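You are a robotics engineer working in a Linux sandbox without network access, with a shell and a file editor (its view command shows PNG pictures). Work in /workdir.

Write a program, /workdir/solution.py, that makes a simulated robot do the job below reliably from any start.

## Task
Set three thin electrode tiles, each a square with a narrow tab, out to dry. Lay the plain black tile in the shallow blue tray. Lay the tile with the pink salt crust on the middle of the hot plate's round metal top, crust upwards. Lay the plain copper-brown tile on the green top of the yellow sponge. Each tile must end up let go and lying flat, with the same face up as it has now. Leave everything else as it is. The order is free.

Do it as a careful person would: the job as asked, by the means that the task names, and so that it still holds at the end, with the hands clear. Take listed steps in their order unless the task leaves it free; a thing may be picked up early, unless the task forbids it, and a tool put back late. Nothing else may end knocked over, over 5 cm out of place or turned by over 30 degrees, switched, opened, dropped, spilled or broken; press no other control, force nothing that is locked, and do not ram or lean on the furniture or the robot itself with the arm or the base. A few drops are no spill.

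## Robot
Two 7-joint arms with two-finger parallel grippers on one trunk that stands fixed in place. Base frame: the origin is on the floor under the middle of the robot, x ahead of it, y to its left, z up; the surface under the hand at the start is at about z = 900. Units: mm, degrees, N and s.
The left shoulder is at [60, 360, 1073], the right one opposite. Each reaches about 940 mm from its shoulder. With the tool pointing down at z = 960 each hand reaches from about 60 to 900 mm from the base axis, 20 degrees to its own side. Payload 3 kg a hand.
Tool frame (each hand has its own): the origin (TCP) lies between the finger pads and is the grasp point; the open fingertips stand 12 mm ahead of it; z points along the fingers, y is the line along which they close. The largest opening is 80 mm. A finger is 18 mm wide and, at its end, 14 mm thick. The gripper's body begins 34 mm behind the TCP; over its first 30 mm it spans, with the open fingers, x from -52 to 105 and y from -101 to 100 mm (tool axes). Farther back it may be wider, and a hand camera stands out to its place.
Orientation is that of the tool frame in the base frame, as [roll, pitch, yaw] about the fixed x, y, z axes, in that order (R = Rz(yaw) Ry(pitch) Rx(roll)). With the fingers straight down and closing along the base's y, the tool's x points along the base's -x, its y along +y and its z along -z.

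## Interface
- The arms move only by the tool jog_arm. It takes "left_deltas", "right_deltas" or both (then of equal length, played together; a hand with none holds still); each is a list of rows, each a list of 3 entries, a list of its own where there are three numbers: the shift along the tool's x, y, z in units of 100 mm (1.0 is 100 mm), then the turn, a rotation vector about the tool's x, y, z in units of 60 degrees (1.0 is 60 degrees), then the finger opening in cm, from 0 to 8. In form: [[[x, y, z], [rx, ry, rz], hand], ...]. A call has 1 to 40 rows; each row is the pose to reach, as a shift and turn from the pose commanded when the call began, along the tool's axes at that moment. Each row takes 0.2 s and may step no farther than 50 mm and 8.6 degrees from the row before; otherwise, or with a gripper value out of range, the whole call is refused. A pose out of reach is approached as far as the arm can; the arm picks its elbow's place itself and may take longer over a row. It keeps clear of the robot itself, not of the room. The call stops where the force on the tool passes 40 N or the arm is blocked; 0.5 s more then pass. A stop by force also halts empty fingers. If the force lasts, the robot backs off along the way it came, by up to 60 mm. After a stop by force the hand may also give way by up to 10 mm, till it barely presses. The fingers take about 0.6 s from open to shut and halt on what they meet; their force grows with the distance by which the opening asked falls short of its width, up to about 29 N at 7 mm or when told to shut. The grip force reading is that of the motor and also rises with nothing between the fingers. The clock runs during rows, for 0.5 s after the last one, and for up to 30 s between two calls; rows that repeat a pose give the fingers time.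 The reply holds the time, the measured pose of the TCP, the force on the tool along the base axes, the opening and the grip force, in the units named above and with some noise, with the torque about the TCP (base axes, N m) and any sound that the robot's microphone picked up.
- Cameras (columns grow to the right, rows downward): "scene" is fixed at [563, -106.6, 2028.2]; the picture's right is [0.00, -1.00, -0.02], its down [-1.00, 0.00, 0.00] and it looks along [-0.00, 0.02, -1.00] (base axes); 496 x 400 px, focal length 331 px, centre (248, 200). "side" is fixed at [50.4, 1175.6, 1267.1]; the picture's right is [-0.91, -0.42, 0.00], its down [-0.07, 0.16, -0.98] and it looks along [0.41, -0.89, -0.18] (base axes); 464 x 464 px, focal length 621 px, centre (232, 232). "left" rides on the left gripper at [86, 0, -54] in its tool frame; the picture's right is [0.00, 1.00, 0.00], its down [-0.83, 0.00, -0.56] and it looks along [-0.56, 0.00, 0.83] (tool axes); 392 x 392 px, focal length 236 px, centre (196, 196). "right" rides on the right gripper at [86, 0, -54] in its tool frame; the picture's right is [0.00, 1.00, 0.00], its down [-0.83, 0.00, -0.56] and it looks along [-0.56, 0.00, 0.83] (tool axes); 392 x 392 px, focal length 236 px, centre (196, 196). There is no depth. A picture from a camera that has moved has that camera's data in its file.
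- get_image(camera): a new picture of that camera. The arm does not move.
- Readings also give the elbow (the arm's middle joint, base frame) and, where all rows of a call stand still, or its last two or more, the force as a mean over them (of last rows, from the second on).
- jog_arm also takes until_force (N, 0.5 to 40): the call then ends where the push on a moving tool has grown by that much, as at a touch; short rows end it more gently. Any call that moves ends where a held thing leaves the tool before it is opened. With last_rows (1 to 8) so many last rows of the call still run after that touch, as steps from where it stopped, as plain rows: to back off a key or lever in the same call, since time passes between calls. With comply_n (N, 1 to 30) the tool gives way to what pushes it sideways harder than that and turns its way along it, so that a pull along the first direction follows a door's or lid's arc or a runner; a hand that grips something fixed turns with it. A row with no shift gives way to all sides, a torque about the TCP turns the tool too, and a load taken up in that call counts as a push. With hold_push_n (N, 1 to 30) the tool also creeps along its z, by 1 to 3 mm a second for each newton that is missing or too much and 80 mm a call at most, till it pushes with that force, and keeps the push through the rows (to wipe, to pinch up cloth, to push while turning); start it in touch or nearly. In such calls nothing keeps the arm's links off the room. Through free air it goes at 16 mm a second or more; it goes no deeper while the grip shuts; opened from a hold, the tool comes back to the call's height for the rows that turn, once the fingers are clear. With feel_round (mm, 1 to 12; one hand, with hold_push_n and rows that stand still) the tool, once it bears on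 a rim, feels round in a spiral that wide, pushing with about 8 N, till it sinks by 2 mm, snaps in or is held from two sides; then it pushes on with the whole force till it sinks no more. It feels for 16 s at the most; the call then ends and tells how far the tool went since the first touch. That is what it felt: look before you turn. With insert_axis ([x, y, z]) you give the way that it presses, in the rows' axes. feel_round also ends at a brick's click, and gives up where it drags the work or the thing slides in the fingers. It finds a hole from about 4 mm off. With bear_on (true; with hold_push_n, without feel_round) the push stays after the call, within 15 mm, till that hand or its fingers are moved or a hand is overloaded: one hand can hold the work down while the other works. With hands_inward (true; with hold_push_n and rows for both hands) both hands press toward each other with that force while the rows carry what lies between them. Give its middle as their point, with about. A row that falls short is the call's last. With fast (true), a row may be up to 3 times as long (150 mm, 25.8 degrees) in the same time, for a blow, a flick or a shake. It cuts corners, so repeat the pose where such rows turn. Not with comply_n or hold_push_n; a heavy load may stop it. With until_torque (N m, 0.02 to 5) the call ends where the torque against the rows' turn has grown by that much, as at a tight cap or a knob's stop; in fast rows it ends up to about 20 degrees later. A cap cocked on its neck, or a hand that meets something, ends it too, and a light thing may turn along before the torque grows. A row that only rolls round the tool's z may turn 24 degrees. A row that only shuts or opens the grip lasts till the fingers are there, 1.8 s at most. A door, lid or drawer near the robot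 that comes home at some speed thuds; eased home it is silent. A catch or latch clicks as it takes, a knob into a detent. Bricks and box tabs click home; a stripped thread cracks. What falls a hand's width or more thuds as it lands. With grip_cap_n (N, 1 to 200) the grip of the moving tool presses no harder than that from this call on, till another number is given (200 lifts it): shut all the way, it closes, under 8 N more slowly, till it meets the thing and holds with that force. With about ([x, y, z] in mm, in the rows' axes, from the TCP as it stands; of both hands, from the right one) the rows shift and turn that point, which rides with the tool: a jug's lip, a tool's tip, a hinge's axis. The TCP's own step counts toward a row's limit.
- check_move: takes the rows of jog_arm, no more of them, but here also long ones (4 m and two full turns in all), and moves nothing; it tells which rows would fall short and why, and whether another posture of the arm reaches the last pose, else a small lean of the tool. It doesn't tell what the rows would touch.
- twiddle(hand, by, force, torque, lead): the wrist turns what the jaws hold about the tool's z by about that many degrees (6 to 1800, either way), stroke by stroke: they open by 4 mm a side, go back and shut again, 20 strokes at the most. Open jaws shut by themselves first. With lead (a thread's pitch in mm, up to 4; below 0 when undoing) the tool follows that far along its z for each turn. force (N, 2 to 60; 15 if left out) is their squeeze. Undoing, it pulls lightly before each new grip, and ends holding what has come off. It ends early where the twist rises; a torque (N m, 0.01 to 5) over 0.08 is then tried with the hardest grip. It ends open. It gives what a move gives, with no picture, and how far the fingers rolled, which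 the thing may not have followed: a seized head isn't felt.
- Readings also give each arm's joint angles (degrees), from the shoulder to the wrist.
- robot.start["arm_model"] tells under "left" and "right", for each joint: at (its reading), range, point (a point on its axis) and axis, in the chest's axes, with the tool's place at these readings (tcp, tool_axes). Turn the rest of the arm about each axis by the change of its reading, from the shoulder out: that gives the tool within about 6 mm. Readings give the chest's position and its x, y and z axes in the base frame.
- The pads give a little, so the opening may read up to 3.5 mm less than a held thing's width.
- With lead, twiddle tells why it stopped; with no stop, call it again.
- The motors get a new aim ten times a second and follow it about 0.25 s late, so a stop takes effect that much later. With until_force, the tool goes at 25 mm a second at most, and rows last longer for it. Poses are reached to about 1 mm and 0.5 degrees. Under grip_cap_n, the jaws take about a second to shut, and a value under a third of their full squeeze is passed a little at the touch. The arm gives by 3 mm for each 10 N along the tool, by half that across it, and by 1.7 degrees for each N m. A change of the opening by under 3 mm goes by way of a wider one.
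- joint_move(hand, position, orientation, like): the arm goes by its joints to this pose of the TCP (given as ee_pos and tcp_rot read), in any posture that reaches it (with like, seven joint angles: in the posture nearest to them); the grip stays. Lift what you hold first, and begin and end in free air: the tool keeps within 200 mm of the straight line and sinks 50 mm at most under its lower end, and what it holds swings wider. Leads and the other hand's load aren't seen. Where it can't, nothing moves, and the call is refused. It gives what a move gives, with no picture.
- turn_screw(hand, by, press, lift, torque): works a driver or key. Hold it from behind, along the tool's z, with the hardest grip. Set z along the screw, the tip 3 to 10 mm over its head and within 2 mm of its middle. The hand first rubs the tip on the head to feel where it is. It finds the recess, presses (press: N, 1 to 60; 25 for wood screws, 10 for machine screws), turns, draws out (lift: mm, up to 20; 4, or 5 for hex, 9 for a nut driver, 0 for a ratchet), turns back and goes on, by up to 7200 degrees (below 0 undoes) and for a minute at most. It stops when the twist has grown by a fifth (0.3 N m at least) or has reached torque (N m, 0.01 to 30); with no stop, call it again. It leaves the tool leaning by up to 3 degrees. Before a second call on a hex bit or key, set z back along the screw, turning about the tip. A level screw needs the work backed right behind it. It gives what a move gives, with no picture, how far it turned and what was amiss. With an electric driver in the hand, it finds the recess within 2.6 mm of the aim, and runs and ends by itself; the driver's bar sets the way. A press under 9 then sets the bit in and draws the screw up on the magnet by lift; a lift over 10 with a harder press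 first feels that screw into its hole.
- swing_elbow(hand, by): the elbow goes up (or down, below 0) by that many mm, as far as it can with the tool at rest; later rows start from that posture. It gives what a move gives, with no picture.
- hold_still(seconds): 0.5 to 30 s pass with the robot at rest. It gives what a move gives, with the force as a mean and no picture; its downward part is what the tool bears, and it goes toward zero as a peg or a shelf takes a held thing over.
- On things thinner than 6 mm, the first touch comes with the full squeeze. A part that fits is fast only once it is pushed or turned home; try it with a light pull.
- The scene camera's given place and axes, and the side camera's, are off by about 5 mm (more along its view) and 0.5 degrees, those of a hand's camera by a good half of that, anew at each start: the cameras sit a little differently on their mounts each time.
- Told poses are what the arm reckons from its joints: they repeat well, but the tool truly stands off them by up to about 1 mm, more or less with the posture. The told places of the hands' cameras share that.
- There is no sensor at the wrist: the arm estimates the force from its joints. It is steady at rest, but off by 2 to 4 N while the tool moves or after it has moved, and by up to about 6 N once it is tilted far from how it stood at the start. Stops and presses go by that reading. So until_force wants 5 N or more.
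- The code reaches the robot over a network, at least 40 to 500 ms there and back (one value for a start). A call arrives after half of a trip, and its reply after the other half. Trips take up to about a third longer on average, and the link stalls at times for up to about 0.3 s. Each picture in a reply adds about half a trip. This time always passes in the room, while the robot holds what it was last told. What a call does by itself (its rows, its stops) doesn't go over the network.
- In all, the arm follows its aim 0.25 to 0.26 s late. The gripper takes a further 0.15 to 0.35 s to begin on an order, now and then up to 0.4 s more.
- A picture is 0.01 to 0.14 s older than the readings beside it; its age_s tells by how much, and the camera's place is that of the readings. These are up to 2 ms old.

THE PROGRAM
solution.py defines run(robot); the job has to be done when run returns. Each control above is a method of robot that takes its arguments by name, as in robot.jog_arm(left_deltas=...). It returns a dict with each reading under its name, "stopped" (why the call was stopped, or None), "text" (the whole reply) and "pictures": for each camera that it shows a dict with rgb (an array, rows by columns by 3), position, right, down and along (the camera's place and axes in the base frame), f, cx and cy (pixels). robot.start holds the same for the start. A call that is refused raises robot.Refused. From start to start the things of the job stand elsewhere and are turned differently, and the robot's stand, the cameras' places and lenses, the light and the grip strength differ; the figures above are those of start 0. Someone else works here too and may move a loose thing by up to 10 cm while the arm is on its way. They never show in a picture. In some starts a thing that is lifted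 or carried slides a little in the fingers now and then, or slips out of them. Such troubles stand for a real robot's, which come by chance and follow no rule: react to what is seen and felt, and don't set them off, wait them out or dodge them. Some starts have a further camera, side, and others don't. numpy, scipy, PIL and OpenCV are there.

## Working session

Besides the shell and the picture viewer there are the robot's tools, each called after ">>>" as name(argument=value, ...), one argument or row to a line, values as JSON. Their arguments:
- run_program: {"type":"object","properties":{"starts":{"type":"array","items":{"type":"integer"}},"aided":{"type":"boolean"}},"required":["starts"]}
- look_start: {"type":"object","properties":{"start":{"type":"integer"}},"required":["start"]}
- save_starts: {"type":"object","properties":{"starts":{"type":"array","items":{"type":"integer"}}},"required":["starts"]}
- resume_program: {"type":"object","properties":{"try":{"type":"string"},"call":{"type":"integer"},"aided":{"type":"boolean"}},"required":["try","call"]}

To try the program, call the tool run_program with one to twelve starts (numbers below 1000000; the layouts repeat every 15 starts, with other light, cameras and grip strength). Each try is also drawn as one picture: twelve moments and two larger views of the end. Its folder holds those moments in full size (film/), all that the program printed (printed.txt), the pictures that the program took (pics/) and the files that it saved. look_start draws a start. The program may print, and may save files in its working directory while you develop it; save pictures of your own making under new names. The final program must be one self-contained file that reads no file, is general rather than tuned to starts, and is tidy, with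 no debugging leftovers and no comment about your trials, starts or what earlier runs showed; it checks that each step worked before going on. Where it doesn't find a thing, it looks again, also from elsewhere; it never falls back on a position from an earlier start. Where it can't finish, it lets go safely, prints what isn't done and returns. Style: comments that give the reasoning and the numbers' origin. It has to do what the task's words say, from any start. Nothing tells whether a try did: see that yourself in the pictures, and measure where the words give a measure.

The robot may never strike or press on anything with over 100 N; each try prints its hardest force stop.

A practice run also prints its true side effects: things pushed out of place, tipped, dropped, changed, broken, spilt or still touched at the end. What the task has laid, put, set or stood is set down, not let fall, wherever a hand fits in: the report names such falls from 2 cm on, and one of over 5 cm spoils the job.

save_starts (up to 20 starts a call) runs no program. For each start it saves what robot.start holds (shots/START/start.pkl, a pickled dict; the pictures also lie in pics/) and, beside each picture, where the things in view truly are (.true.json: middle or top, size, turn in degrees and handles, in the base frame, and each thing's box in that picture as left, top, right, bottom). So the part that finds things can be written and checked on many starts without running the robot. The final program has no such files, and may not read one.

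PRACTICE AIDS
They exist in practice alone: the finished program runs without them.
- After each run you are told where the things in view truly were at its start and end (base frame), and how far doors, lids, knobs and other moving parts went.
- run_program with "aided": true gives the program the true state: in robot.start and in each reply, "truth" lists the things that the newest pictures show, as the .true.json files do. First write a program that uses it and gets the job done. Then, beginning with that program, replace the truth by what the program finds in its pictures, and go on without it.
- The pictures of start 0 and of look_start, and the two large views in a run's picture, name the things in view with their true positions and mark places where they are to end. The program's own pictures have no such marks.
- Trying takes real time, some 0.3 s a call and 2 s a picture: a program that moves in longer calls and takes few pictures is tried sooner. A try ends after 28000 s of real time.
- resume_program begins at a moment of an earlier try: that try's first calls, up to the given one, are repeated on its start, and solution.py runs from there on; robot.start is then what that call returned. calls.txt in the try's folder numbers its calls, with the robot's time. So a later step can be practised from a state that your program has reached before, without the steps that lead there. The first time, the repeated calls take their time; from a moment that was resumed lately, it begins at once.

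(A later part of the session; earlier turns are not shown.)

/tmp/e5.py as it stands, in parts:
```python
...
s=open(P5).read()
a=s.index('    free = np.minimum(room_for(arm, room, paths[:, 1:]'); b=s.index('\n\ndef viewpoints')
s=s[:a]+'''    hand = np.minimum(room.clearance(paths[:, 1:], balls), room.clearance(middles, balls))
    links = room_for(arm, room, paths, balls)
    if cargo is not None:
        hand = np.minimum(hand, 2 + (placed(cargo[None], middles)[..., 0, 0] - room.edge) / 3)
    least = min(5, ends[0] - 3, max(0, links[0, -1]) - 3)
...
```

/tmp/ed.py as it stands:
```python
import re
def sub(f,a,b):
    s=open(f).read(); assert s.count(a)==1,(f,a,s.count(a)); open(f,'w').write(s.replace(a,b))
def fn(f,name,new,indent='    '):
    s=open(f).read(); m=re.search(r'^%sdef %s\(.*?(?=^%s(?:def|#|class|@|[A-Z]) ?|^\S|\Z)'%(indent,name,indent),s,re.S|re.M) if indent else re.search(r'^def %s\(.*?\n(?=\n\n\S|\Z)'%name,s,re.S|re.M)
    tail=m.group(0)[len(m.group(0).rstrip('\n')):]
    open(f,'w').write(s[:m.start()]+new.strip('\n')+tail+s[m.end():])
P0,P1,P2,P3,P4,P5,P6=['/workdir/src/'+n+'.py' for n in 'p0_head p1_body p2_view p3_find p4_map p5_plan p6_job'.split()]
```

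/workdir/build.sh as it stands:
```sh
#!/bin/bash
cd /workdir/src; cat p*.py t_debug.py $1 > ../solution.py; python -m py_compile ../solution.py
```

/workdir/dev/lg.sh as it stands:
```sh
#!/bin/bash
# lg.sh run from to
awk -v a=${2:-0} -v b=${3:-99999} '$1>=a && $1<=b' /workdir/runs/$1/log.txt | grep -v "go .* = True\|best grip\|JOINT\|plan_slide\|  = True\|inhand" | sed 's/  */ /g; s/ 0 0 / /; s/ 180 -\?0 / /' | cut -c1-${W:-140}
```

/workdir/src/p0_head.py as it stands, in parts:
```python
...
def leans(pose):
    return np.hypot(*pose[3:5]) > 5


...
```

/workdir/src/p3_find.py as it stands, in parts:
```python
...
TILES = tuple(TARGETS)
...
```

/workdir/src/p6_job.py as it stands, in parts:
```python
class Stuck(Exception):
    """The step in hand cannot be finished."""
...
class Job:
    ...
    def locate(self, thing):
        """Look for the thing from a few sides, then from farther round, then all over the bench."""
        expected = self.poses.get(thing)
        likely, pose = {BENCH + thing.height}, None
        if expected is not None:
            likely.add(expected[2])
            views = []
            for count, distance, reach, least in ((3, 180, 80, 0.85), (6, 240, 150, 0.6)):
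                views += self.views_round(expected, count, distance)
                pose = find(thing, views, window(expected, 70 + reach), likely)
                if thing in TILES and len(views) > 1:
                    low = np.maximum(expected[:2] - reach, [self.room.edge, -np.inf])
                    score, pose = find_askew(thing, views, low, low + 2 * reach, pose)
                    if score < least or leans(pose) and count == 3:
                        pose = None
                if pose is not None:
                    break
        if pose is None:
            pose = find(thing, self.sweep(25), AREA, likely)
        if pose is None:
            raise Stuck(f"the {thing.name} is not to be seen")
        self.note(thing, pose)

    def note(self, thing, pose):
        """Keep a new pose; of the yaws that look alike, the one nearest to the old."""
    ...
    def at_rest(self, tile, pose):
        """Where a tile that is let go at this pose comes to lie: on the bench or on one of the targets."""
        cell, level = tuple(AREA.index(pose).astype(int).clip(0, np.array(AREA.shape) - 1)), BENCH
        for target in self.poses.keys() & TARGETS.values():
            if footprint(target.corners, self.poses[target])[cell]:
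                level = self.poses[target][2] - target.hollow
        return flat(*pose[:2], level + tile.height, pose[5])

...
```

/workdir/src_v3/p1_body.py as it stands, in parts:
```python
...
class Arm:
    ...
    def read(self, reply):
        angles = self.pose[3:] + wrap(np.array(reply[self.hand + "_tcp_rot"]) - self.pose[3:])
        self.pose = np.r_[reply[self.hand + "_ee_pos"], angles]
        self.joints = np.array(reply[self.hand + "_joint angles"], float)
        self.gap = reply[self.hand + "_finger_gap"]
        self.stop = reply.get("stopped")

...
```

>>> run_program(
  starts=[2,7,13,4],
  aided=true,
)

```text
start 2: the program ran to its end; ended at 1520 s after 676 calls; force stops 0; side effects: crusted electrode was dropped, not set down; salt-crusted titanium electrode was let fall 5 cm into its place; picture: runs/026_start2/film.png
truly, at the start (base frame, mm): graphite electrode middle [772.0, 45.0, 901.0], turned 92.0 degrees; parts tray middle [434.0, 264.0, 911.0], turned -116.0 degrees; salt-crusted titanium electrode middle [627.0, 137.0, 900.0], turned -98.0 degrees; hot plate top [680.0, 450.0, 980.0], turned -90.0 degrees; copper electrode middle [415.0, -92.0, 900.0], turned -23.0 degrees; sponge middle [409.0, -379.0, 916.0]; yellow screw cap middle [605.0, -125.0, 971.0], turned -90.0 degrees; red screw cap middle [600.0, -200.0, 971.0], turned -90.0 degrees; white screw cap middle [590.0, -258.0, 971.0], turned -90.0 degrees; yellow buffer jar middle [605.0, -125.0, 937.0], turned -90.0 degrees; red buffer jar middle [600.0, -200.0, 937.0], turned -90.0 degrees; heat knob middle [576.0, 410.0, 932.0], turned to 0.0 degrees (shut 0.0, open 270.0); meter probe middle [685.0, -274.0, 985.0], turned -90.0 degrees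; thumb nut middle [595.0, -30.0, 933.0], turned -90.0 degrees; sample jar middle [590.0, -258.0, 937.0], turned -90.0 degrees; hot plate middle [673.0, 450.0, 940.0], turned -90.0 degrees
truly, at the end (base frame, mm): graphite electrode middle [439.0, 271.0, 905.0], turned 154.0 degrees; parts tray middle [446.0, 289.0, 911.0], turned -116.0 degrees; salt-crusted titanium electrode middle [813.0, 401.0, 900.0], turned -46.0 degrees; hot plate top [680.0, 450.0, 980.0], turned -90.0 degrees; copper electrode middle [425.0, -375.0, 933.0], turned 114.0 degrees; sponge middle [401.0, -386.0, 916.0]; green test lead middle [536.0, -717.0, 1095.0]; tube clamp lever middle [374.0, -835.0, 1010.0], turned to -0.0 degrees (shut 0.0, open 70.0); flow cell middle [400.0, -947.0, 1143.0], turned -90.0 degrees; pump track shoe middle [384.0, -895.0, 995.0], slid to -0.0 (shut 0.0, open 6.0); pump speed knob middle [438.0, -916.0, 1041.0], turned to 135.0 degrees (shut 0.0, open 270.0); pump rotor middle [387.0, -894.0, 962.0], turned to 0.0 degrees (shut 0.0, open 360.0); peristaltic pump middle [464.0, -870.0, 982.0], turned -73.0 degrees
truly, parts that move: heat knob turns from 0 (shut) to 270 (open) degrees: 0 at the start, 0 to 0 on the way, 0 at the end; bench scale tare button slides from 0 (shut) to 2 (open) mm: -0 at the start, -0 to -0 on the way, -0 at the end; bath time knob turns from 0 (shut) to 270 (open) degrees: 0 at the start, 0 to 0 on the way, 0 at the end; bath start key slides from 0 (shut) to 2 (open) mm: -0 at the start, -0 to -0 on the way, -0 at the end; current knob turns from 0 (shut) to 270 (open) degrees: 0 at the start, 0 to 0 on the way, 0 at the end; calibration key slides from 0 (shut) to 2 (open) mm: -0 at the start, -0 to -0 on the way,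 -0 at the end; meter power key slides from 0 (shut) to 2 (open) mm: -0 at the start, -0 to -0 on the way, -0 at the end; supply power switch turns from -12 (shut) to 12 (open) degrees: -12 at the start, -12 to -12 on the way, -12 at the end
Not done: laying the salt tile on the hot plate; it could not be slid to the bench's edge.

start 7: the program ran to its end; ended at 1072 s after 539 calls; force stops 0; side effects: none; picture: runs/026_start7/film.png
truly, at the start (base frame, mm): graphite electrode middle [697.0, -127.0, 901.0], turned 152.0 degrees; parts tray middle [366.0, 57.0, 911.0], turned 47.0 degrees; salt-crusted titanium electrode middle [627.0, 137.0, 900.0], turned -98.0 degrees; hot plate top [680.0, 450.0, 980.0], turned -90.0 degrees; copper electrode middle [502.0, 6.0, 900.0], turned -108.0 degrees; sponge middle [400.0, -427.0, 916.0]; meter probe middle [685.0, -274.0, 985.0], turned -90.0 degrees; white screw cap middle [590.0, -258.0, 971.0], turned -90.0 degrees; red screw cap middle [600.0, -200.0, 971.0], turned -90.0 degrees; yellow screw cap middle [605.0, -125.0, 971.0], turned -90.0 degrees; sample jar middle [590.0, -258.0, 937.0], turned -90.0 degrees; red buffer jar middle [600.0, -200.0, 937.0], turned -90.0 degrees; meter power key middle [645.0, -325.0, 934.0], slid to -0.0 (shut 0.0, open 2.0); acidity meter middle [685.0, -330.0, 940.0], turned -90.0 degrees; heat knob middle [576.0, 410.0, 932.0], turned to 0.0 degrees (shut 0.0, open 270.0); calibration key middle [645.0, -375.0, 934.0], slid to -0.0 (shut 0.0, open 2.0)
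truly, at the end (base frame, mm): graphite electrode middle [368.0, 57.0, 905.0], turned 137.0 degrees; parts tray middle [366.0, 57.0, 911.0], turned 48.0 degrees; salt-crusted titanium electrode middle [677.0, 449.0, 980.0], turned -84.0 degrees; hot plate top [680.0, 450.0, 980.0], turned -90.0 degrees; copper electrode middle [408.0, -438.0, 933.0], turned 33.0 degrees; sponge middle [400.0, -428.0, 916.0]; green test lead middle [536.0, -717.0, 1095.0]; tube clamp lever middle [374.0, -835.0, 1010.0], turned to -0.0 degrees (shut 0.0, open 70.0); flow cell middle [400.0, -947.0, 1143.0], turned -90.0 degrees; pump track shoe middle [384.0, -895.0, 995.0], slid to -0.0 (shut 0.0, open 6.0); pump speed knob middle [438.0, -916.0, 1041.0], turned to 135.0 degrees (shut 0.0, open 270.0); pump rotor middle [387.0, -894.0, 962.0], turned to 0.0 degrees (shut 0.0, open 360.0); peristaltic pump middle [464.0, -870.0, 982.0], turned -73.0 degrees
truly, parts that move: meter power key slides from 0 (shut) to 2 (open) mm: -0 at the start, -0 to -0 on the way, -0 at the end; heat knob turns from 0 (shut) to 270 (open) degrees: 0 at the start, 0 to 0 on the way, 0 at the end; calibration key slides from 0 (shut) to 2 (open) mm: -0 at the start, -0 to -0 on the way, -0 at the end; bench scale tare button slides from 0 (shut) to 2 (open) mm: -0 at the start, -0 to -0 on the way, -0 at the end; bath time knob turns from 0 (shut) to 270 (open) degrees: 0 at the start, 0 to 0 on the way, 0 at the end; bath start key slides from 0 (shut) to 2 (open) mm: -0 at the start, -0 to -0 on the way, -0 at the end; supply power switch turns from -12 (shut) to 12 (open) degrees: -12 at the start, -12 to -12 on the way, -12 at the end; counter zero key slides from 0 (shut) to 2 (open) mm: -0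 at the start, -0 to -0 on the way, -0 at the end

start 13: the program ran to its end; ended at 1350 s after 604 calls; force stops 0; side effects: none; picture: runs/026_start13/film.png
truly, at the start (base frame, mm): graphite electrode middle [796.0, -10.0, 901.0], turned -14.0 degrees; parts tray middle [496.0, 54.0, 911.0], turned -167.0 degrees; salt-crusted titanium electrode middle [627.0, 87.0, 900.0], turned -98.0 degrees; hot plate top [680.0, 400.0, 980.0], turned -90.0 degrees; copper electrode middle [517.0, -200.0, 900.0], turned -157.0 degrees; sponge middle [523.0, -425.0, 916.0]; yellow screw cap middle [605.0, -175.0, 971.0], turned -90.0 degrees; red screw cap middle [600.0, -250.0, 971.0], turned -90.0 degrees; white screw cap middle [590.0, -308.0, 971.0], turned -90.0 degrees; bench scale tare button middle [611.0, 176.0, 919.0], slid to -0.0 (shut 0.0, open 2.0); yellow buffer jar middle [605.0, -175.0, 937.0], turned -90.0 degrees; red buffer jar middle [600.0, -250.0, 937.0], turned -90.0 degrees; heat knob middle [576.0, 360.0, 932.0], turned to 0.0 degrees (shut 0.0, open 270.0); thumb nut middle [595.0, -80.0, 933.0], turned -90.0 degrees; sample jar middle [590.0, -308.0, 937.0], turned -90.0 degrees; bench scale middle [685.0, 225.0, 909.0], turned -90.0 degrees
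truly, at the end (base frame, mm): graphite electrode middle [492.0, 57.0, 905.0], turned -76.0 degrees; parts tray middle [468.0, 51.0, 911.0], turned -167.0 degrees; salt-crusted titanium electrode middle [675.0, 401.0, 980.0], turned -87.0 degrees; hot plate top [680.0, 400.0, 980.0], turned -90.0 degrees; copper electrode middle [518.0, -433.0, 933.0], turned -51.0 degrees; sponge middle [529.0, -425.0, 916.0]; green test lead middle [536.0, -767.0, 1095.0]; tube clamp lever middle [374.0, -885.0, 1010.0], turned to -0.0 degrees (shut 0.0, open 70.0); flow cell middle [400.0, -997.0, 1143.0], turned -90.0 degrees; pump speed knob middle [438.0, -966.0, 1041.0], turned to 135.0 degrees (shut 0.0, open 270.0); green banana plug middle [627.0, -602.0, 1025.0], turned -90.0 degrees
truly, parts that move: bench scale tare button slides from 0 (shut) to 2 (open) mm: -0 at the start, -0 to -0 on the way, -0 at the end; heat knob turns from 0 (shut) to 270 (open) degrees: 0 at the start, 0 to 0 on the way, 0 at the end; bath time knob turns from 0 (shut) to 270 (open) degrees: 0 at the start, 0 to 0 on the way, 0 at the end; bath start key slides from 0 (shut) to 2 (open) mm: -0 at the start, -0 to -0 on the way, -0 at the end; current knob turns from 0 (shut) to 270 (open) degrees: 0 at the start, 0 to 0 on the way, 0 at the end; calibration key slides from 0 (shut) to 2 (open) mm: -0 at the start, -0 to -0 on the way, -0 at the end; meter power key slides from 0 (shut) to 2 (open) mm: -0 at the start, -0 to -0 on the way, -0 at the end; supply power switch turns from -12 (shut) to 12 (open) degrees: -12 at the start, -12 to -12 on the way, -12 at the end
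Not done: laying the black tile on the blue tray; there is no room for the hand round it.

start 4: the program ran to its end; ended at 1036 s after 530 calls; force stops 0; side effects: none; picture: runs/026_start4/film.png
truly, at the start (base frame, mm): graphite electrode middle [786.0, -95.0, 901.0], turned 5.0 degrees; parts tray middle [487.0, 396.0, 911.0], turned -99.0 degrees; salt-crusted titanium electrode middle [627.0, 87.0, 900.0], turned -98.0 degrees; hot plate top [680.0, 400.0, 980.0], turned -90.0 degrees; copper electrode middle [466.0, 48.0, 900.0], turned 5.0 degrees; sponge middle [438.0, -512.0, 916.0]; red screw cap middle [600.0, -250.0, 971.0], turned -90.0 degrees; white screw cap middle [590.0, -308.0, 971.0], turned -90.0 degrees; meter probe middle [685.0, -324.0, 985.0], turned -90.0 degrees; yellow screw cap middle [605.0, -175.0, 971.0], turned -90.0 degrees; red buffer jar middle [600.0, -250.0, 937.0], turned -90.0 degrees; sample jar middle [590.0, -308.0, 937.0], turned -90.0 degrees; yellow buffer jar middle [605.0, -175.0, 937.0], turned -90.0 degrees; meter power key middle [645.0, -375.0, 934.0], slid to -0.0 (shut 0.0, open 2.0); thumb nut middle [595.0, -80.0, 933.0], turned -90.0 degrees; dial middle [800.0, -245.0, 948.0], turned to 0.0 degrees (shut 0.0, open 355.0)
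truly, at the end (base frame, mm): graphite electrode middle [467.0, 396.0, 905.0], turned 178.0 degrees; parts tray middle [465.0, 397.0, 911.0], turned -92.0 degrees; salt-crusted titanium electrode middle [678.0, 401.0, 980.0], turned -88.0 degrees; hot plate top [680.0, 400.0, 980.0], turned -90.0 degrees; copper electrode middle [433.0, -489.0, 933.0], turned -171.0 degrees; sponge middle [438.0, -512.0, 916.0]; green test lead middle [536.0, -767.0, 1095.0]; tube clamp lever middle [374.0, -885.0, 1010.0], turned to -0.0 degrees (shut 0.0, open 70.0); flow cell middle [400.0, -997.0, 1143.0], turned -90.0 degrees; pump speed knob middle [438.0, -966.0, 1041.0], turned to 135.0 degrees (shut 0.0, open 270.0); green banana plug middle [627.0, -602.0, 1025.0], turned -90.0 degrees
truly, parts that move: meter power key slides from 0 (shut) to 2 (open) mm: -0 at the start, -0 to -0 on the way, -0 at the end; dial turns from 0 (shut) to 355 (open) degrees: 0 at the start, 0 to 0 on the way, 0 at the end; bench scale tare button slides from 0 (shut) to 2 (open) mm: -0 at the start, -0 to -0 on the way, -0 at the end; heat knob turns from 0 (shut) to 270 (open) degrees: 0 at the start, 0 to 0 on the way, 0 at the end; bath time knob turns from 0 (shut) to 270 (open) degrees: 0 at the start, 0 to 0 on the way, 0 at the end; bath start key slides from 0 (shut) to 2 (open) mm: -0 at the start, -0 to -0 on the way, -0 at the end; current knob turns from 0 (shut) to 270 (open) degrees: 0 at the start, 0 to 0 on the way, 0 at the end; calibration key slides from 0 (shut) to 2 (open) mm: -0 at the start, -0 to -0 on the way, -0 at the end
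```

```bash
cd /workdir; for s in 2 13; do echo == $s; t=$(grep -m1 -n "FORCED" runs/026_start$s/log.txt | cut -d: -f1); grep -A9 "FORCED" runs/026_start$s/log.txt | grep -v "go .* = True\|best grip\|JOINT\|inhand" | sed 's/  */ /g' | cut -c1-170 | head -0; done; grep -n "FORCED\|nudge\|take_down" runs/026_start*/log.txt | sed 's/  */ /g' | cut -c1-70 | head -50
```

```text
== 2
== 13
runs/026_start13/log.txt:49: 279 FORCED SLIP
runs/026_start13/log.txt:65: 339 take_down copper
runs/026_start13/log.txt:185: 694 FORCED SLIP
runs/026_start13/log.txt:193: 720 take_down salt
runs/026_start13/log.txt:196: 720 nudge salt
runs/026_start13/log.txt:267: 929 FORCED SLIP
runs/026_start13/log.txt:283: 987 take_down black
runs/026_start2/log.txt:47: 318 FORCED SLIP
runs/026_start2/log.txt:63: 378 take_down copper
runs/026_start2/log.txt:175: 716 FORCED SLIP
runs/026_start2/log.txt:191: 780 take_down salt
runs/026_start2/log.txt:194: 780 nudge salt
runs/026_start2/log.txt:314:1131 take_down black
runs/026_start2/log.txt:346:1234 FORCED SLIP
runs/026_start2/log.txt:362:1298 take_down black
runs/026_start4/log.txt:44: 256 FORCED SLIP
runs/026_start4/log.txt:60: 317 take_down copper
runs/026_start4/log.txt:157: 589 FORCED SLIP
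runs/026_start4/log.txt:165: 614 take_down salt
runs/026_start4/log.txt:168: 614 nudge salt
runs/026_start4/log.txt:238: 831 FORCED SLIP
runs/026_start4/log.txt:246: 858 take_down black
runs/026_start7/log.txt:44: 249 FORCED SLIP
runs/026_start7/log.txt:60: 293 take_down copper
runs/026_start7/log.txt:173: 652 FORCED SLIP
runs/026_start7/log.txt:181: 678 take_down salt
runs/026_start7/log.txt:184: 678 nudge salt
runs/026_start7/log.txt:229: 816 FORCED SLIP
runs/026_start7/log.txt:245: 863 take_down black
```

```bash
cd /workdir; W=175 dev/lg.sh 026_start13 929 1200 | grep -v "find black" | head -40; echo; W=175 dev/lg.sh 026_start2 716 860 | grep -v "find salt"| head -30
```

```text
 929 find blue 1 #124 0.89 1.00 [495 55 921 13] err -3.0 -1.1 0.2 z911.0
 929 FORCED SLIP
 932 release l
 935 locate black
 949 find_askew black [458 -13] [618 147] None = (0.98382795,[537 66 922 0 13 193]) err -2.5 -0.6 0.2 z917.0 tilt 13
 987 find_askew black [388 -83] [688 217] None = (1.0316615,[537 66 922 0 13 193]) err -2.5 -0.5 0.2 z917.0 tilt 13
 987 take_down black
 987 pick r black grip62/4 [0 19 5 90]
1016 lower r [540 47 927 193 -0 283] 0 = 1.04 None
1027 locate black
1057 find_askew black [457 -14] [617 146] [509 60 903 194] = (0.8721012,[509 60 903 0 0 194]) err -2.4 -1.2 1.3 z905.0 tilt 2
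1057 = False 
1057 fetch black
1057 free_up black
1057 way_out black = way(17933 to [509 60 903 194] [21]) 
1057 move_vessel_off black way(17933 to [509 60 903 194] [21])
1057 = False 
1057 = False 
1057 pick r black grip10/0 [52 0 9 180]
1115 lower r [458 49 912 373] 4 = 4.30 touch
1116 locate black
1148 find_askew black [429 -19] [589 141] [509 63 903 191] = (0.8559836,[509 63 903 0 0 191]) err -2.0 1.8 -2.1 z905.0 tilt 2
1148 = False 
1148 fetch black
1148 free_up black
1148 way_out black = way(41488 to [509 63 903 191] [24]) 
1148 move_vessel_off black way(41488 to [509 63 903 191] [24])
1148 = False 
1148 = False 
1148 pick l black grip62/0 [-0 -19 9 180 -2 270]
1191 lower l [506 80 912 180 -2 462] 4 = 3.93 touch
1192 locate black

 716 find hot 1 #100 0.53 0.79 [681 449 980 -0] 
 716 FORCED SLIP
 719 release l
 723 locate salt
 744 find_askew salt [665 368] [825 528] [809 390 901 235] = (0.69647855,[806 394 906 -1 -11 226]) err 0.6 -2.8 0.1 z910.0 tilt 11
 780 find_askew salt [595 298] [895 598] [807 390 901 233] = (0.7394627,[806 394 907 -0 -11 226]) err 0.4 -2.6 -0.1 z910.0 tilt 11
 780 take_down salt
 780 nudge salt
 796 lower l [813 401 917 180 -3 202] 8 = 2.42 touch
 804 locate salt
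 816 find_askew salt [726 314] [886 474] [826 412 901 224] = (1.0338897,[826 412 901 0 0 224]) err -0.1 -2.3 -0.4 z900.0 tilt 0
 816 fetch salt
 816 bring_to_edge salt l
 816 let_go 
 839 fetch black
 839 pick l black grip62/0 [16 0 10 180 -4 180]
 847 find black 1 #113 1.06 1.00 [754 42 903 2] err 0.8 -2.6 0.3 z901.0
 853 lower l [770 42 913 180 -4 182] 4 = 0.12 touch
 859 set_aside l
```

```bash
cd /workdir; W=150 dev/lg.sh 026_start13 1192 1400 | grep -v "find black" | head -24; ls runs/026_start13 runs/026_start13/film; ls runs/026_start13/pics | tail -3; python - <<'E'
import glob,cv2,numpy as np
f=sorted(glob.glob('/workdir/runs/026_start13/pics/*.png'),key=lambda s:int(s.split('/')[-1].split('_')[0]))
cv2.imwrite('/tmp/a.png',np.hstack([cv2.imread(x) for x in (f[-24],f[-9],f[-2])]))
E
```

```text
1192 locate black
1209 find_askew black [430 -19] [590 141] [508 63 903 191] = (0.9522486,[508 63 903 0 0 191]) err -1.9 1.1 -2.5 z905.0 tilt 2
1209 = False 
1209 fetch black
1209 free_up black
1209 way_out black = way(50194 to [508 63 903 191] [22]) 
1209 move_vessel_off black way(50194 to [508 63 903 191] [22])
1209 = False 
1209 = False 
1209 let_go 
1243 look_again copper
1243 locate copper
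1277 find copper 3 #147 0.74 0.96 [532 -421 933 219] err -0.1 0.6 -0.1 z933.0
1277 find_askew copper [452 -501] [612 -341] [532 -421 933 219] = (1.3101285,[532 -421 933 0 0 219]) err -0.1 0.6 -0.1 z933.0 tilt 0
1277 look_again salt
1277 locate salt
1307 find salt 3 #150 0.72 0.82 [691 401 981 183] err -2.1 -0.8 0.3 z980.0
1307 find_askew salt [612 322] [772 482] [691 401 981 183] = (1.210337,[691 401 981 0 0 183]) err -2.1 -0.8 0.3 z980.0 tilt 0
1307 fetch black
1307 free_up black
1307 way_out black = way(50364 to [508 63 903 191] [24]) 
1307 move_vessel_off black way(50364 to [508 63 903 191] [24])
1307 = False 
1307 = False 
runs/026_start13:
calls.txt
film
film.png
log.txt
looks.pkl
pics
printed.txt
room.pkl
solution.py
views.pkl

runs/026_start13/film:
00_0s.png
01_43s.png
02_69s.png
03_142s.png
04_238s.png
05_296s.png
06_412s.png
07_545s.png
08_772s.png
09_1087s.png
10_1209s.png
11_1350s.png
644_left.png
648_left.json
648_left.png
```

View /tmp/a.png

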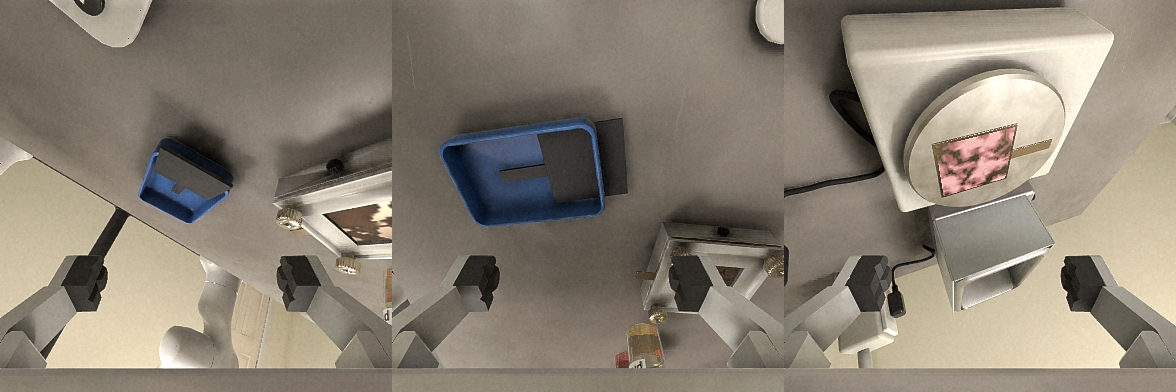

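```bash
cd /workdir; for s in 2 4 7 13; do echo == $s; grep -B1 -A7 "take_down" runs/026_start$s/log.txt | grep "askew\|pick \|lower\|nudge\|set_aside" | sed 's/  */ /g; s/find_askew \([a-z]*\).*= (\(....\)[0-9]*,/askew \1 \2 /' | cut -c1-100; done;  W=150 dev/lg.sh 026_start2 1090 1135 | head
```

```text
== 2
 378 askew copper 1.02 [349 -411 918 -1 -34 29]) err 2.9 1.6 -0.1 z928.0 tilt 34
 378 pick r copper grip10/6 [59 -0 8 180 42 0]
 392 lower r [388 -390 958 179 8 388] 0 = -0.69 None
 399 set_aside r
 780 askew salt 0.73 [806 394 907 -0 -11 226]) err 0.4 -2.6 -0.1 z910.0 tilt 11
 780 nudge salt
 796 lower l [813 401 917 180 -3 202] 8 = 2.42 touch
1131 askew black 1.07 [404 177 913 -0 -19 64]) err -0.1 -1.6 -0.1 z918.0 tilt 19
1131 pick r black grip62/4 [-16 -0 5 180 0 0]
1298 askew black 1.10 [420 230 921 0 12 64]) err 0.3 -1.4 -0.0 z916.0 tilt 12
1298 pick r black grip62/4 [0 19 5 180 0 90]
== 4
 317 askew copper 1.07 [448 -577 919 0 -35 100]) err -0.6 3.6 -0.3 z929.0 tilt 35
 317 pick r copper grip10/6 [59 0 8 180 -42 180]
 333 lower r [440 -533 959 180 -7 280] 0 = -0.59 None
 340 set_aside r
 614 askew salt 1.19 [738 404 981 0 0 182]) err 1.3 1.1 0.3 z980.0 tilt 0
 614 nudge salt
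 629 lower l [728 403 993 180 -0 125] 8 = 0.50 touch
 858 askew black 1.17 [466 339 925 -0 0 87]) err 2.0 0.2 0.2 z924.0 tilt 0
 858 pick l black grip62/4 [-16 -0 6 180 8 0]
== 7
 293 askew copper 1.06 [362 -370 917 0 -33 303]) err 1.1 -3.2 0.1 z927.0 tilt 33
 293 pick l copper grip10/6 [56 -0 7 180 -18 0]
 324 lower l [385 -405 954 181 -51 303] 0 = -0.31 None
 678 askew salt 1.10 [744 455 981 0 0 186]) err 1.2 -0.0 -0.1 z980.0 tilt 0
 678 nudge salt
 698 lower l [734 454 993 180 -0 250] 8 = -0.00 touch
 863 askew black 1.02 [346 30 921 0 12 47]) err 1.9 0.2 0.4 z916.0 tilt 12
 863 pick l black grip62/4 [-0 19 5 180 -0 270]
 877 lower l [333 43 926 168 0 317] 0 = 1.48 touch
== 13
 339 askew copper 0.89 [574 -377 917 0 -33 222]) err -2.6 -1.6 -0.3 z927.0 tilt 32
 339 pick r copper grip10/6 [59 -0 8 180 42 0]
 354 lower r [540 -407 956 180 9 222] 0 = -0.11 None
 360 set_aside r
 720 askew salt 1.18 [745 400 981 0 0 181]) err -2.7 -0.9 -1.9 z981.0 tilt 2
 720 nudge salt
 734 lower l [735 400 993 180 -0 111] 8 = 0.30 touch
 987 askew black 1.03 [537 66 922 0 13 193]) err -2.5 -0.5 0.2 z917.0 tilt 13
 987 pick r black grip62/4 [0 19 5 180 0 90]
1102 find black 3 #132 0.32 0.50 [403 180 903 68] err -1.1 1.4 4.5 z918.0
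1102 find_askew black [324 120] [484 280] [403 180 903 68] = (1.0184934,[404 177 913 -0 -19 64]) err -0.1 -1.6 -0.1 z918.0 tilt 19
1131 find black 9 #138 0.33 0.45 NONE
1131 find_askew black [306 50] [606 350] None = (1.079087,[404 177 913 -0 -19 64]) err -0.1 -1.6 -0.1 z918.0 tilt 19
1131 take_down black
1131 pick r black grip62/4 [-16 -0 5 0]
```

```bash
cd /workdir; cat > /tmp/e3.py <<'E'
exec(open('/tmp/ed.py').read())
sub(P6,'''            raise Stuck(f"the {thing.name} is not to be seen")
''','''            raise Stuck(f"the {thing.name} is not to be seen")
        if thing in TILES and not leans(pose) and 0 < self.at_rest(thing, pose)[2] - pose[2] < 6:
            pose = self.at_rest(thing, pose)
''')
E
python /tmp/e3.py; ./build.sh; cp -r src src_v4
```

```text
(no output)
```

>>> run_program(
  starts=[61,66,74,60,65],
  aided=true,
)

```text
start 61: the program ran to its end; ended at 1264 s after 508 calls; force stops 1, the hardest at 40 N; side effects: none; picture: runs/027_start61/film.png
truly, at the start (base frame, mm): graphite electrode middle [861.0, -142.0, 901.0], turned 164.0 degrees; parts tray middle [280.0, 220.0, 911.0], turned -23.0 degrees; salt-crusted titanium electrode middle [527.0, 88.0, 900.0], turned -98.0 degrees; hot plate top [580.0, 400.0, 980.0], turned -90.0 degrees; copper electrode middle [255.0, -199.0, 900.0], turned 72.0 degrees; sponge middle [345.0, -361.0, 916.0]; meter probe middle [585.0, -324.0, 985.0], turned -90.0 degrees; bench scale middle [585.0, 225.0, 909.0], turned -90.0 degrees; white screw cap middle [490.0, -308.0, 971.0], turned -90.0 degrees; red screw cap middle [500.0, -250.0, 971.0], turned -90.0 degrees; blue bottle cap middle [760.0, 100.0, 1040.0], turned -175.0 degrees; hot plate middle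 [573.0, 400.0, 940.0], turned -90.0 degrees; bench scale tare button middle [511.0, 176.0, 919.0], slid to -0.0 (shut 0.0, open 2.0); measuring cylinder middle [800.0, 210.0, 1025.0], turned -90.0 degrees; heat knob middle [476.0, 360.0, 932.0], turned to 0.0 degrees (shut 0.0, open 270.0); yellow screw cap middle [505.0, -175.0, 971.0], turned -90.0 degrees
truly, at the end (base frame, mm): graphite electrode middle [279.0, 219.0, 905.0], turned 67.0 degrees; parts tray middle [280.0, 220.0, 911.0], turned -23.0 degrees; salt-crusted titanium electrode middle [572.0, 402.0, 980.0], turned -91.0 degrees; hot plate top [580.0, 400.0, 980.0], turned -90.0 degrees; copper electrode middle [342.0, -351.0, 933.0], turned -163.0 degrees; sponge middle [345.0, -361.0, 916.0]; green test lead middle [436.0, -767.0, 1095.0]; pump direction switch middle [313.0, -895.0, 1039.0], turned to 0.0 degrees (shut -25.0, open 25.0); tube clamp lever middle [274.0, -885.0, 1010.0], turned to -0.0 degrees (shut 0.0, open 70.0); green banana plug middle [527.0, -602.0, 1025.0], turned -90.0 degrees; yellow banana plug middle [545.0, -640.0, 1025.0], turned -90.0 degrees; counter zero key middle [500.0, -642.0, 983.0], slid to -0.0 (shut 0.0, open 2.0); current knob middle [491.0, -630.0, 936.0], turned to 0.0 degrees (shut 0.0, open 270.0); bath time knob middle [466.0, 575.0, 926.0], turned to 0.0 degrees (shut 0.0, open 270.0); yellow test lead middle [490.0, -927.0, 1087.0]; peristaltic pump middle [364.0, -920.0, 982.0], turned -73.0 degrees
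truly, parts that move: bench scale tare button slides from 0 (shut) to 2 (open) mm: -0 at the start, -0 to -0 on the way, -0 at the end; heat knob turns from 0 (shut) to 270 (open) degrees: 0 at the start, 0 to 0 on the way, 0 at the end; counter zero key slides from 0 (shut) to 2 (open) mm: -0 at the start, -0 to -0 on the way, -0 at the end; current knob turns from 0 (shut) to 270 (open) degrees: 0 at the start, 0 to 0 on the way, 0 at the end; bath time knob turns from 0 (shut) to 270 (open) degrees: 0 at the start, 0 to 0 on the way, 0 at the end; bath start key slides from 0 (shut) to 2 (open) mm: -0 at the start, -0 to -0 on the way, -0 at the end; output key slides from 0 (shut) to 2 (open) mm: -0 at the start, -0 to -0 on the way, -0 at the end; supply power switch turns from -12 (shut) to 12 (open) degrees: -12 at the start, -12 to -12 on the way, -12 at the end

start 66: the program ran to its end; ended at 871 s after 377 calls; force stops 0; side effects: none; picture: runs/027_start66/film.png
truly, at the start (base frame, mm): graphite electrode middle [907.0, -99.0, 901.0], turned 29.0 degrees; parts tray middle [271.0, -14.0, 911.0], turned -5.0 degrees; salt-crusted titanium electrode middle [527.0, -13.0, 900.0], turned -98.0 degrees; hot plate top [580.0, 300.0, 980.0], turned -90.0 degrees; copper electrode middle [277.0, -228.0, 900.0], turned -161.0 degrees; sponge middle [347.0, -387.0, 916.0]; red screw cap middle [500.0, -350.0, 971.0], turned -90.0 degrees; yellow screw cap middle [505.0, -275.0, 971.0], turned -90.0 degrees; white screw cap middle [490.0, -408.0, 971.0], turned -90.0 degrees; heat knob middle [476.0, 260.0, 932.0], turned to 0.0 degrees (shut 0.0, open 270.0); meter probe middle [585.0, -424.0, 985.0], turned -90.0 degrees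; hot plate middle [573.0, 300.0, 940.0], turned -90.0 degrees; bench scale middle [585.0, 125.0, 909.0], turned -90.0 degrees; bench scale tare button middle [511.0, 76.0, 919.0], slid to -0.0 (shut 0.0, open 2.0); red buffer jar middle [500.0, -350.0, 937.0], turned -90.0 degrees; yellow buffer jar middle [505.0, -275.0, 937.0], turned -90.0 degrees
truly, at the end (base frame, mm): graphite electrode middle [270.0, -14.0, 905.0], turned -95.0 degrees; parts tray middle [271.0, -14.0, 911.0], turned -5.0 degrees; salt-crusted titanium electrode middle [570.0, 301.0, 980.0], turned -90.0 degrees; hot plate top [580.0, 300.0, 980.0], turned -90.0 degrees; copper electrode middle [344.0, -380.0, 933.0], turned -161.0 degrees; sponge middle [347.0, -387.0, 916.0]; green test lead middle [436.0, -867.0, 1095.0]; green banana plug middle [527.0, -702.0, 1025.0], turned -90.0 degrees; yellow banana plug middle [545.0, -740.0, 1025.0], turned -90.0 degrees; counter zero key middle [500.0, -742.0, 983.0], slid to -0.0 (shut 0.0, open 2.0); supply power switch middle [497.0, -638.0, 935.0], turned to -12.0 degrees (shut -12.0, open 12.0); current knob middle [491.0, -730.0, 936.0], turned to 0.0 degrees (shut 0.0, open 270.0); green crocodile clip middle [338.0, -1054.0, 1187.0], turned -90.0 degrees; bath time knob middle [466.0, 475.0, 926.0], turned to 0.0 degrees (shut 0.0, open 270.0); white screw cap middle [490.0, -408.0, 971.0], turned -90.0 degrees
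truly, parts that move: heat knob turns from 0 (shut) to 270 (open) degrees: 0 at the start, 0 to 0 on the way, 0 at the end; bench scale tare button slides from 0 (shut) to 2 (open) mm: -0 at the start, -0 to -0 on the way, -0 at the end; bath time knob turns from 0 (shut) to 270 (open) degrees: 0 at the start, 0 to 0 on the way, 0 at the end; current knob turns from 0 (shut) to 270 (open) degrees: 0 at the start, 0 to 0 on the way, 0 at the end; bath start key slides from 0 (shut) to 2 (open) mm: -0 at the start, -0 to -0 on the way, -0 at the end; meter power key slides from 0 (shut) to 2 (open) mm: -0 at the start, -0 to -0 on the way, -0 at the end; calibration key slides from 0 (shut) to 2 (open) mm: -0 at the start, -0 to -0 on the way, -0 at the end; supply power switch turns from -12 (shut) to 12 (open) degrees: -12 at the start, -12 to -12 on the way, -12 at the end

start 74: the program ran to its end; ended at 1064 s after 412 calls; force stops 0; side effects: none; picture: runs/027_start74/film.png
truly, at the start (base frame, mm): graphite electrode middle [880.0, 182.0, 901.0], turned -58.0 degrees; parts tray middle [393.0, 215.0, 911.0], turned -127.0 degrees; salt-crusted titanium electrode middle [527.0, 187.0, 900.0], turned -98.0 degrees; hot plate top [580.0, 500.0, 980.0], turned -90.0 degrees; copper electrode middle [388.0, -48.0, 900.0], turned 82.0 degrees; sponge middle [315.0, -313.0, 916.0]; yellow screw cap middle [505.0, -75.0, 971.0], turned -90.0 degrees; meter probe middle [585.0, -224.0, 985.0], turned -90.0 degrees; red screw cap middle [500.0, -150.0, 971.0], turned -90.0 degrees; thumb nut middle [575.0, 20.0, 933.0], turned -90.0 degrees; dial middle [700.0, -145.0, 948.0], turned to 0.0 degrees (shut 0.0, open 355.0); yellow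 buffer jar middle [505.0, -75.0, 937.0], turned -90.0 degrees; heat knob middle [476.0, 460.0, 932.0], turned to 0.0 degrees (shut 0.0, open 270.0); white screw cap middle [490.0, -208.0, 971.0], turned -90.0 degrees; thumb nut middle [495.0, 20.0, 933.0], turned -90.0 degrees; red buffer jar middle [500.0, -150.0, 937.0], turned -90.0 degrees
truly, at the end (base frame, mm): graphite electrode middle [393.0, 214.0, 905.0], turned 143.0 degrees; parts tray middle [393.0, 214.0, 911.0], turned -126.0 degrees; salt-crusted titanium electrode middle [573.0, 500.0, 980.0], turned -90.0 degrees; hot plate top [580.0, 500.0, 980.0], turned -90.0 degrees; copper electrode middle [311.0, -306.0, 933.0], turned -146.0 degrees; sponge middle [315.0, -313.0, 916.0]; green test lead middle [436.0, -667.0, 1095.0]; pump direction switch middle [313.0, -795.0, 1039.0], turned to 0.0 degrees (shut -25.0, open 25.0); flow cell middle [300.0, -897.0, 1143.0], turned -90.0 degrees; tube clamp lever middle [274.0, -785.0, 1010.0], turned to -0.0 degrees (shut 0.0, open 70.0); pump speed knob middle [338.0, -866.0, 1041.0], turned to 135.0 degrees (shut 0.0, open 270.0); yellow test lead middle [489.0, -827.0, 1087.0]; peristaltic pump middle [364.0, -820.0, 982.0], turned -73.0 degrees; green banana plug middle [527.0, -502.0, 1025.0], turned -90.0 degrees; yellow banana plug middle [545.0, -540.0, 1025.0], turned -90.0 degrees; counter zero key middle [500.0, -542.0, 983.0], slid to -0.0 (shut 0.0, open 2.0)
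truly, parts that move: dial turns from 0 (shut) to 355 (open) degrees: 0 at the start, 0 to 0 on the way, 0 at the end; heat knob turns from 0 (shut) to 270 (open) degrees: 0 at the start, 0 to 0 on the way, 0 at the end; bench scale tare button slides from 0 (shut) to 2 (open) mm: -0 at the start, -0 to -0 on the way, -0 at the end; bath time knob turns from 0 (shut) to 270 (open) degrees: 0 at the start, 0 to 0 on the way, 0 at the end; current knob turns from 0 (shut) to 270 (open) degrees: 0 at the start, 0 to 0 on the way, 0 at the end; meter power key slides from 0 (shut) to 2 (open) mm: -0 at the start, -0 to -0 on the way, -0 at the end; counter zero key slides from 0 (shut) to 2 (open) mm: -0 at the start, -0 to -0 on the way, -0 at the end; supply power switch turns from -12 (shut) to 12 (open) degrees: -12 at the start, -12 to -12 on the way, -12 at the end

start 60: the program ran to its end; ended at 698 s after 350 calls; force stops 0; side effects: none; picture: runs/027_start60/film.png
truly, at the start (base frame, mm): graphite electrode middle [812.0, -112.0, 901.0], turned -32.0 degrees; parts tray middle [446.0, 138.0, 911.0], turned 12.0 degrees; salt-crusted titanium electrode middle [677.0, 87.0, 900.0], turned -98.0 degrees; hot plate top [730.0, 400.0, 980.0], turned -90.0 degrees; copper electrode middle [381.0, -12.0, 900.0], turned -13.0 degrees; sponge middle [579.0, -477.0, 916.0]; white screw cap middle [640.0, -308.0, 971.0], turned -90.0 degrees; red screw cap middle [650.0, -250.0, 971.0], turned -90.0 degrees; meter probe middle [735.0, -324.0, 985.0], turned -90.0 degrees; sample jar middle [640.0, -308.0, 937.0], turned -90.0 degrees; yellow screw cap middle [655.0, -175.0, 971.0], turned -90.0 degrees; red buffer jar middle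 [650.0, -250.0, 937.0], turned -90.0 degrees; heat knob middle [626.0, 360.0, 932.0], turned to 0.0 degrees (shut 0.0, open 270.0); meter power key middle [695.0, -375.0, 934.0], slid to -0.0 (shut 0.0, open 2.0); bench scale tare button middle [661.0, 176.0, 919.0], slid to -0.0 (shut 0.0, open 2.0); calibration key middle [695.0, -425.0, 934.0], slid to -0.0 (shut 0.0, open 2.0)
truly, at the end (base frame, mm): graphite electrode middle [446.0, 136.0, 905.0], turned -78.0 degrees; parts tray middle [446.0, 138.0, 911.0], turned 12.0 degrees; salt-crusted titanium electrode middle [721.0, 397.0, 980.0], turned -85.0 degrees; hot plate top [730.0, 400.0, 980.0], turned -90.0 degrees; copper electrode middle [578.0, -470.0, 933.0], turned 177.0 degrees; sponge middle [579.0, -477.0, 916.0]; green test lead middle [586.0, -767.0, 1095.0]; tube clamp lever middle [424.0, -885.0, 1010.0], turned to -0.0 degrees (shut 0.0, open 70.0)
truly, parts that move: heat knob turns from 0 (shut) to 270 (open) degrees: 0 at the start, 0 to 0 on the way, 0 at the end; meter power key slides from 0 (shut) to 2 (open) mm: -0 at the start, -0 to -0 on the way, -0 at the end; bench scale tare button slides from 0 (shut) to 2 (open) mm: -0 at the start, -0 to -0 on the way, -0 at the end; calibration key slides from 0 (shut) to 2 (open) mm: -0 at the start, -0 to -0 on the way, -0 at the end; bath time knob turns from 0 (shut) to 270 (open) degrees: 0 at the start, 0 to 0 on the way, 0 at the end; top bench drawers bench drawer slides from 0 (shut) to 475 (open) mm: 0 at the start, 0 to 0 on the way, 0 at the end; bath start key slides from 0 (shut) to 2 (open) mm: -0 at the start, -0 to -0 on the way, -0 at the end; supply power switch turns from -12 (shut) to 12 (open) degrees: -12 at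 the start, -12 to -12 on the way, -12 at the end

start 65: the program ran to its end; ended at 767 s after 331 calls; force stops 0; side effects: none; picture: runs/027_start65/film.png
truly, at the start (base frame, mm): graphite electrode middle [798.0, -72.0, 901.0], turned -163.0 degrees; parts tray middle [492.0, 287.0, 911.0], turned -173.0 degrees; salt-crusted titanium electrode middle [677.0, 87.0, 900.0], turned -98.0 degrees; hot plate top [730.0, 400.0, 980.0], turned -90.0 degrees; copper electrode middle [422.0, -5.0, 900.0], turned -103.0 degrees; sponge middle [467.0, -444.0, 916.0]; red screw cap middle [650.0, -250.0, 971.0], turned -90.0 degrees; white screw cap middle [640.0, -308.0, 971.0], turned -90.0 degrees; yellow screw cap middle [655.0, -175.0, 971.0], turned -90.0 degrees; meter probe middle [735.0, -324.0, 985.0], turned -90.0 degrees; red buffer jar middle [650.0, -250.0, 937.0], turned -90.0 degrees; sample jar middle [640.0, -308.0, 937.0], turned -90.0 degrees; yellow buffer jar middle [655.0, -175.0, 937.0], turned -90.0 degrees; heat knob middle [626.0, 360.0, 932.0], turned to 0.0 degrees (shut 0.0, open 270.0); meter power key middle [695.0, -375.0, 934.0], slid to -0.0 (shut 0.0, open 2.0); bench scale tare button middle [661.0, 176.0, 919.0], slid to -0.0 (shut 0.0, open 2.0)
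truly, at the end (base frame, mm): graphite electrode middle [492.0, 285.0, 905.0], turned -84.0 degrees; parts tray middle [492.0, 287.0, 911.0], turned -173.0 degrees; salt-crusted titanium electrode middle [723.0, 400.0, 980.0], turned -87.0 degrees; hot plate top [730.0, 400.0, 980.0], turned -90.0 degrees; copper electrode middle [465.0, -438.0, 933.0], turned -169.0 degrees; sponge middle [467.0, -444.0, 916.0]; green test lead middle [586.0, -767.0, 1095.0]; tube clamp lever middle [424.0, -885.0, 1010.0], turned to -0.0 degrees (shut 0.0, open 70.0); flow cell middle [450.0, -997.0, 1143.0], turned -90.0 degrees
truly, parts that move: heat knob turns from 0 (shut) to 270 (open) degrees: 0 at the start, 0 to 0 on the way, 0 at the end; meter power key slides from 0 (shut) to 2 (open) mm: -0 at the start, -0 to -0 on the way, -0 at the end; bench scale tare button slides from 0 (shut) to 2 (open) mm: -0 at the start, -0 to -0 on the way, -0 at the end; bath time knob turns from 0 (shut) to 270 (open) degrees: 0 at the start, 0 to 0 on the way, 0 at the end; top bench drawers bench drawer slides from 0 (shut) to 475 (open) mm: 0 at the start, 0 to 0 on the way, 0 at the end; bath start key slides from 0 (shut) to 2 (open) mm: -0 at the start, -0 to -0 on the way, -0 at the end; current knob turns from 0 (shut) to 270 (open) degrees: 0 at the start, 0 to 0 on the way, 0 at the end; calibration key slides from 0 (shut) to 2 (open) mm: -0 at the start, -0 to -0 on the way, -0 at the end
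```

```bash
cd /workdir; grep -B8 -A6 "STOP" runs/027_start61/log.txt | grep -v "best grip" | sed 's/  */ /g' | cut -c1-150 | head -40; grep -n -i "force stop\|stopped" runs/027_start61/calls.txt | head -3
```

```text
 817 pick r black grip62/0 [0 19 10 180 -11 90]
 823 go r [743 -287 943 180 -11 165] = True q4 80
 823 find black 1 #107 0.69 0.77 [762 -293 903 0 0 75] err -0.9 0.1 -0.3 z901.0
 828 lower r [744 -288 913 180 -11 165] 4 = 0.32 touch
 835 STOP stopped in row 3 (right hand): the held thing left the tool; the commanded pose is now the
 835 release r
 839 locate black
 842 go r [781 -284 1007 191 -1 136] = True q4 60
 848 go r [764 -301 1014 177 5 247] = True q4 82
 853 go r [667 -474 1143 184 23 248] = True q4 103
 853 find black 3 #110 0.70 0.82 [760 -293 903 0 0 76] err -0.8 0.4 0.5 z903.0
--
1090 find_askew black [316 22] [476 182] [397 102 903 0 0 160] = (1.2831979,[397 102 903 0 0 160]) err 0.3 0.4 -0.3 z901.0 tilt 0
1090 fetch black
1090 pick r black grip10/0 [52 -0 9 180 -0 0]
1099 go l [260 640 1280 180 0 180] = True q4 122
1100 JOINT left [-13. -42. -26. 121. -17. 98. -35.] [-13.4, -42.0, -25.4, 121.2, -16.7, 97.8, -35.1]
1109 go r [348 120 942 180 0 160] = True q4 124
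1109 find black 1 #123 1.17 1.00 [396 101 903 0 0 160] err -0.6 -0.6 -0.1 z901.0
1116 STOP stopped in row 9 (right hand): the force on the tool passed its limit at 40 N (the reading
1116 lower r [347 119 912 180 0 160] 4 = 0.10 touch
1124 = True 
1124 lay r
1134 go r [265 228 947 180 0 336] = True q4 107
1134 inhand err -0.8 -0.4 0.5 z937.0 exp z937.0 tilt 0 gap 8.7
1134 find blue 1 #124 0.91 1.00 [279 219 921 0 0 157] err -0.9 -1.1 0.0 z911.0
```

```bash
cd /workdir; head -3 runs/027_start61/calls.txt | cut -c1-300; awk '/111[0-7]\.[0-9]/' runs/027_start61/calls.txt | cut -c1-600 | tail -5; grep -l "passed its limit" runs/*/log.txt; W=120 dev/lg.sh 027_start61 1116 1270 | tail -22
```

```text
1 3.6 s jog_arm
2 6.2 s jog_arm
3 6.4 s get_image
443 1111.5 s jog_arm
444 1112.6 s jog_arm
445 1113.7 s jog_arm
446 1116.4 s jog_arm
runs/018_start1/log.txt
runs/023_start46/log.txt
runs/025_start2/log.txt
runs/027_start61/log.txt
1116 STOP stopped in row 9 (right hand): the force on the tool passed its limit at 40 N (the reading
1116 lower r [347 119 912 160] 4 = 0.10 touch
1124 lay r
1134 find blue 1 #124 0.91 1.00 [279 219 921 157] err -0.9 -1.1 0.0 z911.0
1139 lower r [309 206 917 337] = -0.43 None
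1139 release r
1142 locate black
1176 find black 3 #127 0.61 0.94 [262 227 907 337] err 0.5 0.3 0.2 z905.0
1176 find_askew black [204 146] [364 306] [262 227 907 337] = (1.0395882,[262 227 907 0 0 337]) err 0.5 0.3 0.2 z905.0 t
1176 look_again copper
1176 locate copper
1205 find copper 3 #130 0.72 0.91 [346 -369 933 107] err -1.3 -0.3 0.3 z933.0
1205 find_askew copper [266 -449] [426 -289] [346 -369 933 107] = (1.3165623,[346 -369 933 0 0 107]) err -1.3 -0.3 0.3 z
1205 look_again salt
1205 locate salt
1235 find salt 3 #133 0.68 0.78 [592 402 981 179] err 1.2 0.1 -0.3 z980.0
1235 find_askew salt [511 322] [671 482] [592 402 981 179] = (1.1739105,[592 402 981 0 0 179]) err 1.2 0.1 -0.3 z980.0 t
1235 look_again black
1235 locate black
1254 find black 3 #136 0.65 0.86 [262 227 907 337] err 0.3 0.4 0.0 z905.0
1254 find_askew black [204 147] [364 307] [262 227 907 337] = (1.1327718,[262 227 907 0 0 337]) err 0.3 0.4 0.0 z905.0 t
1264 END
```

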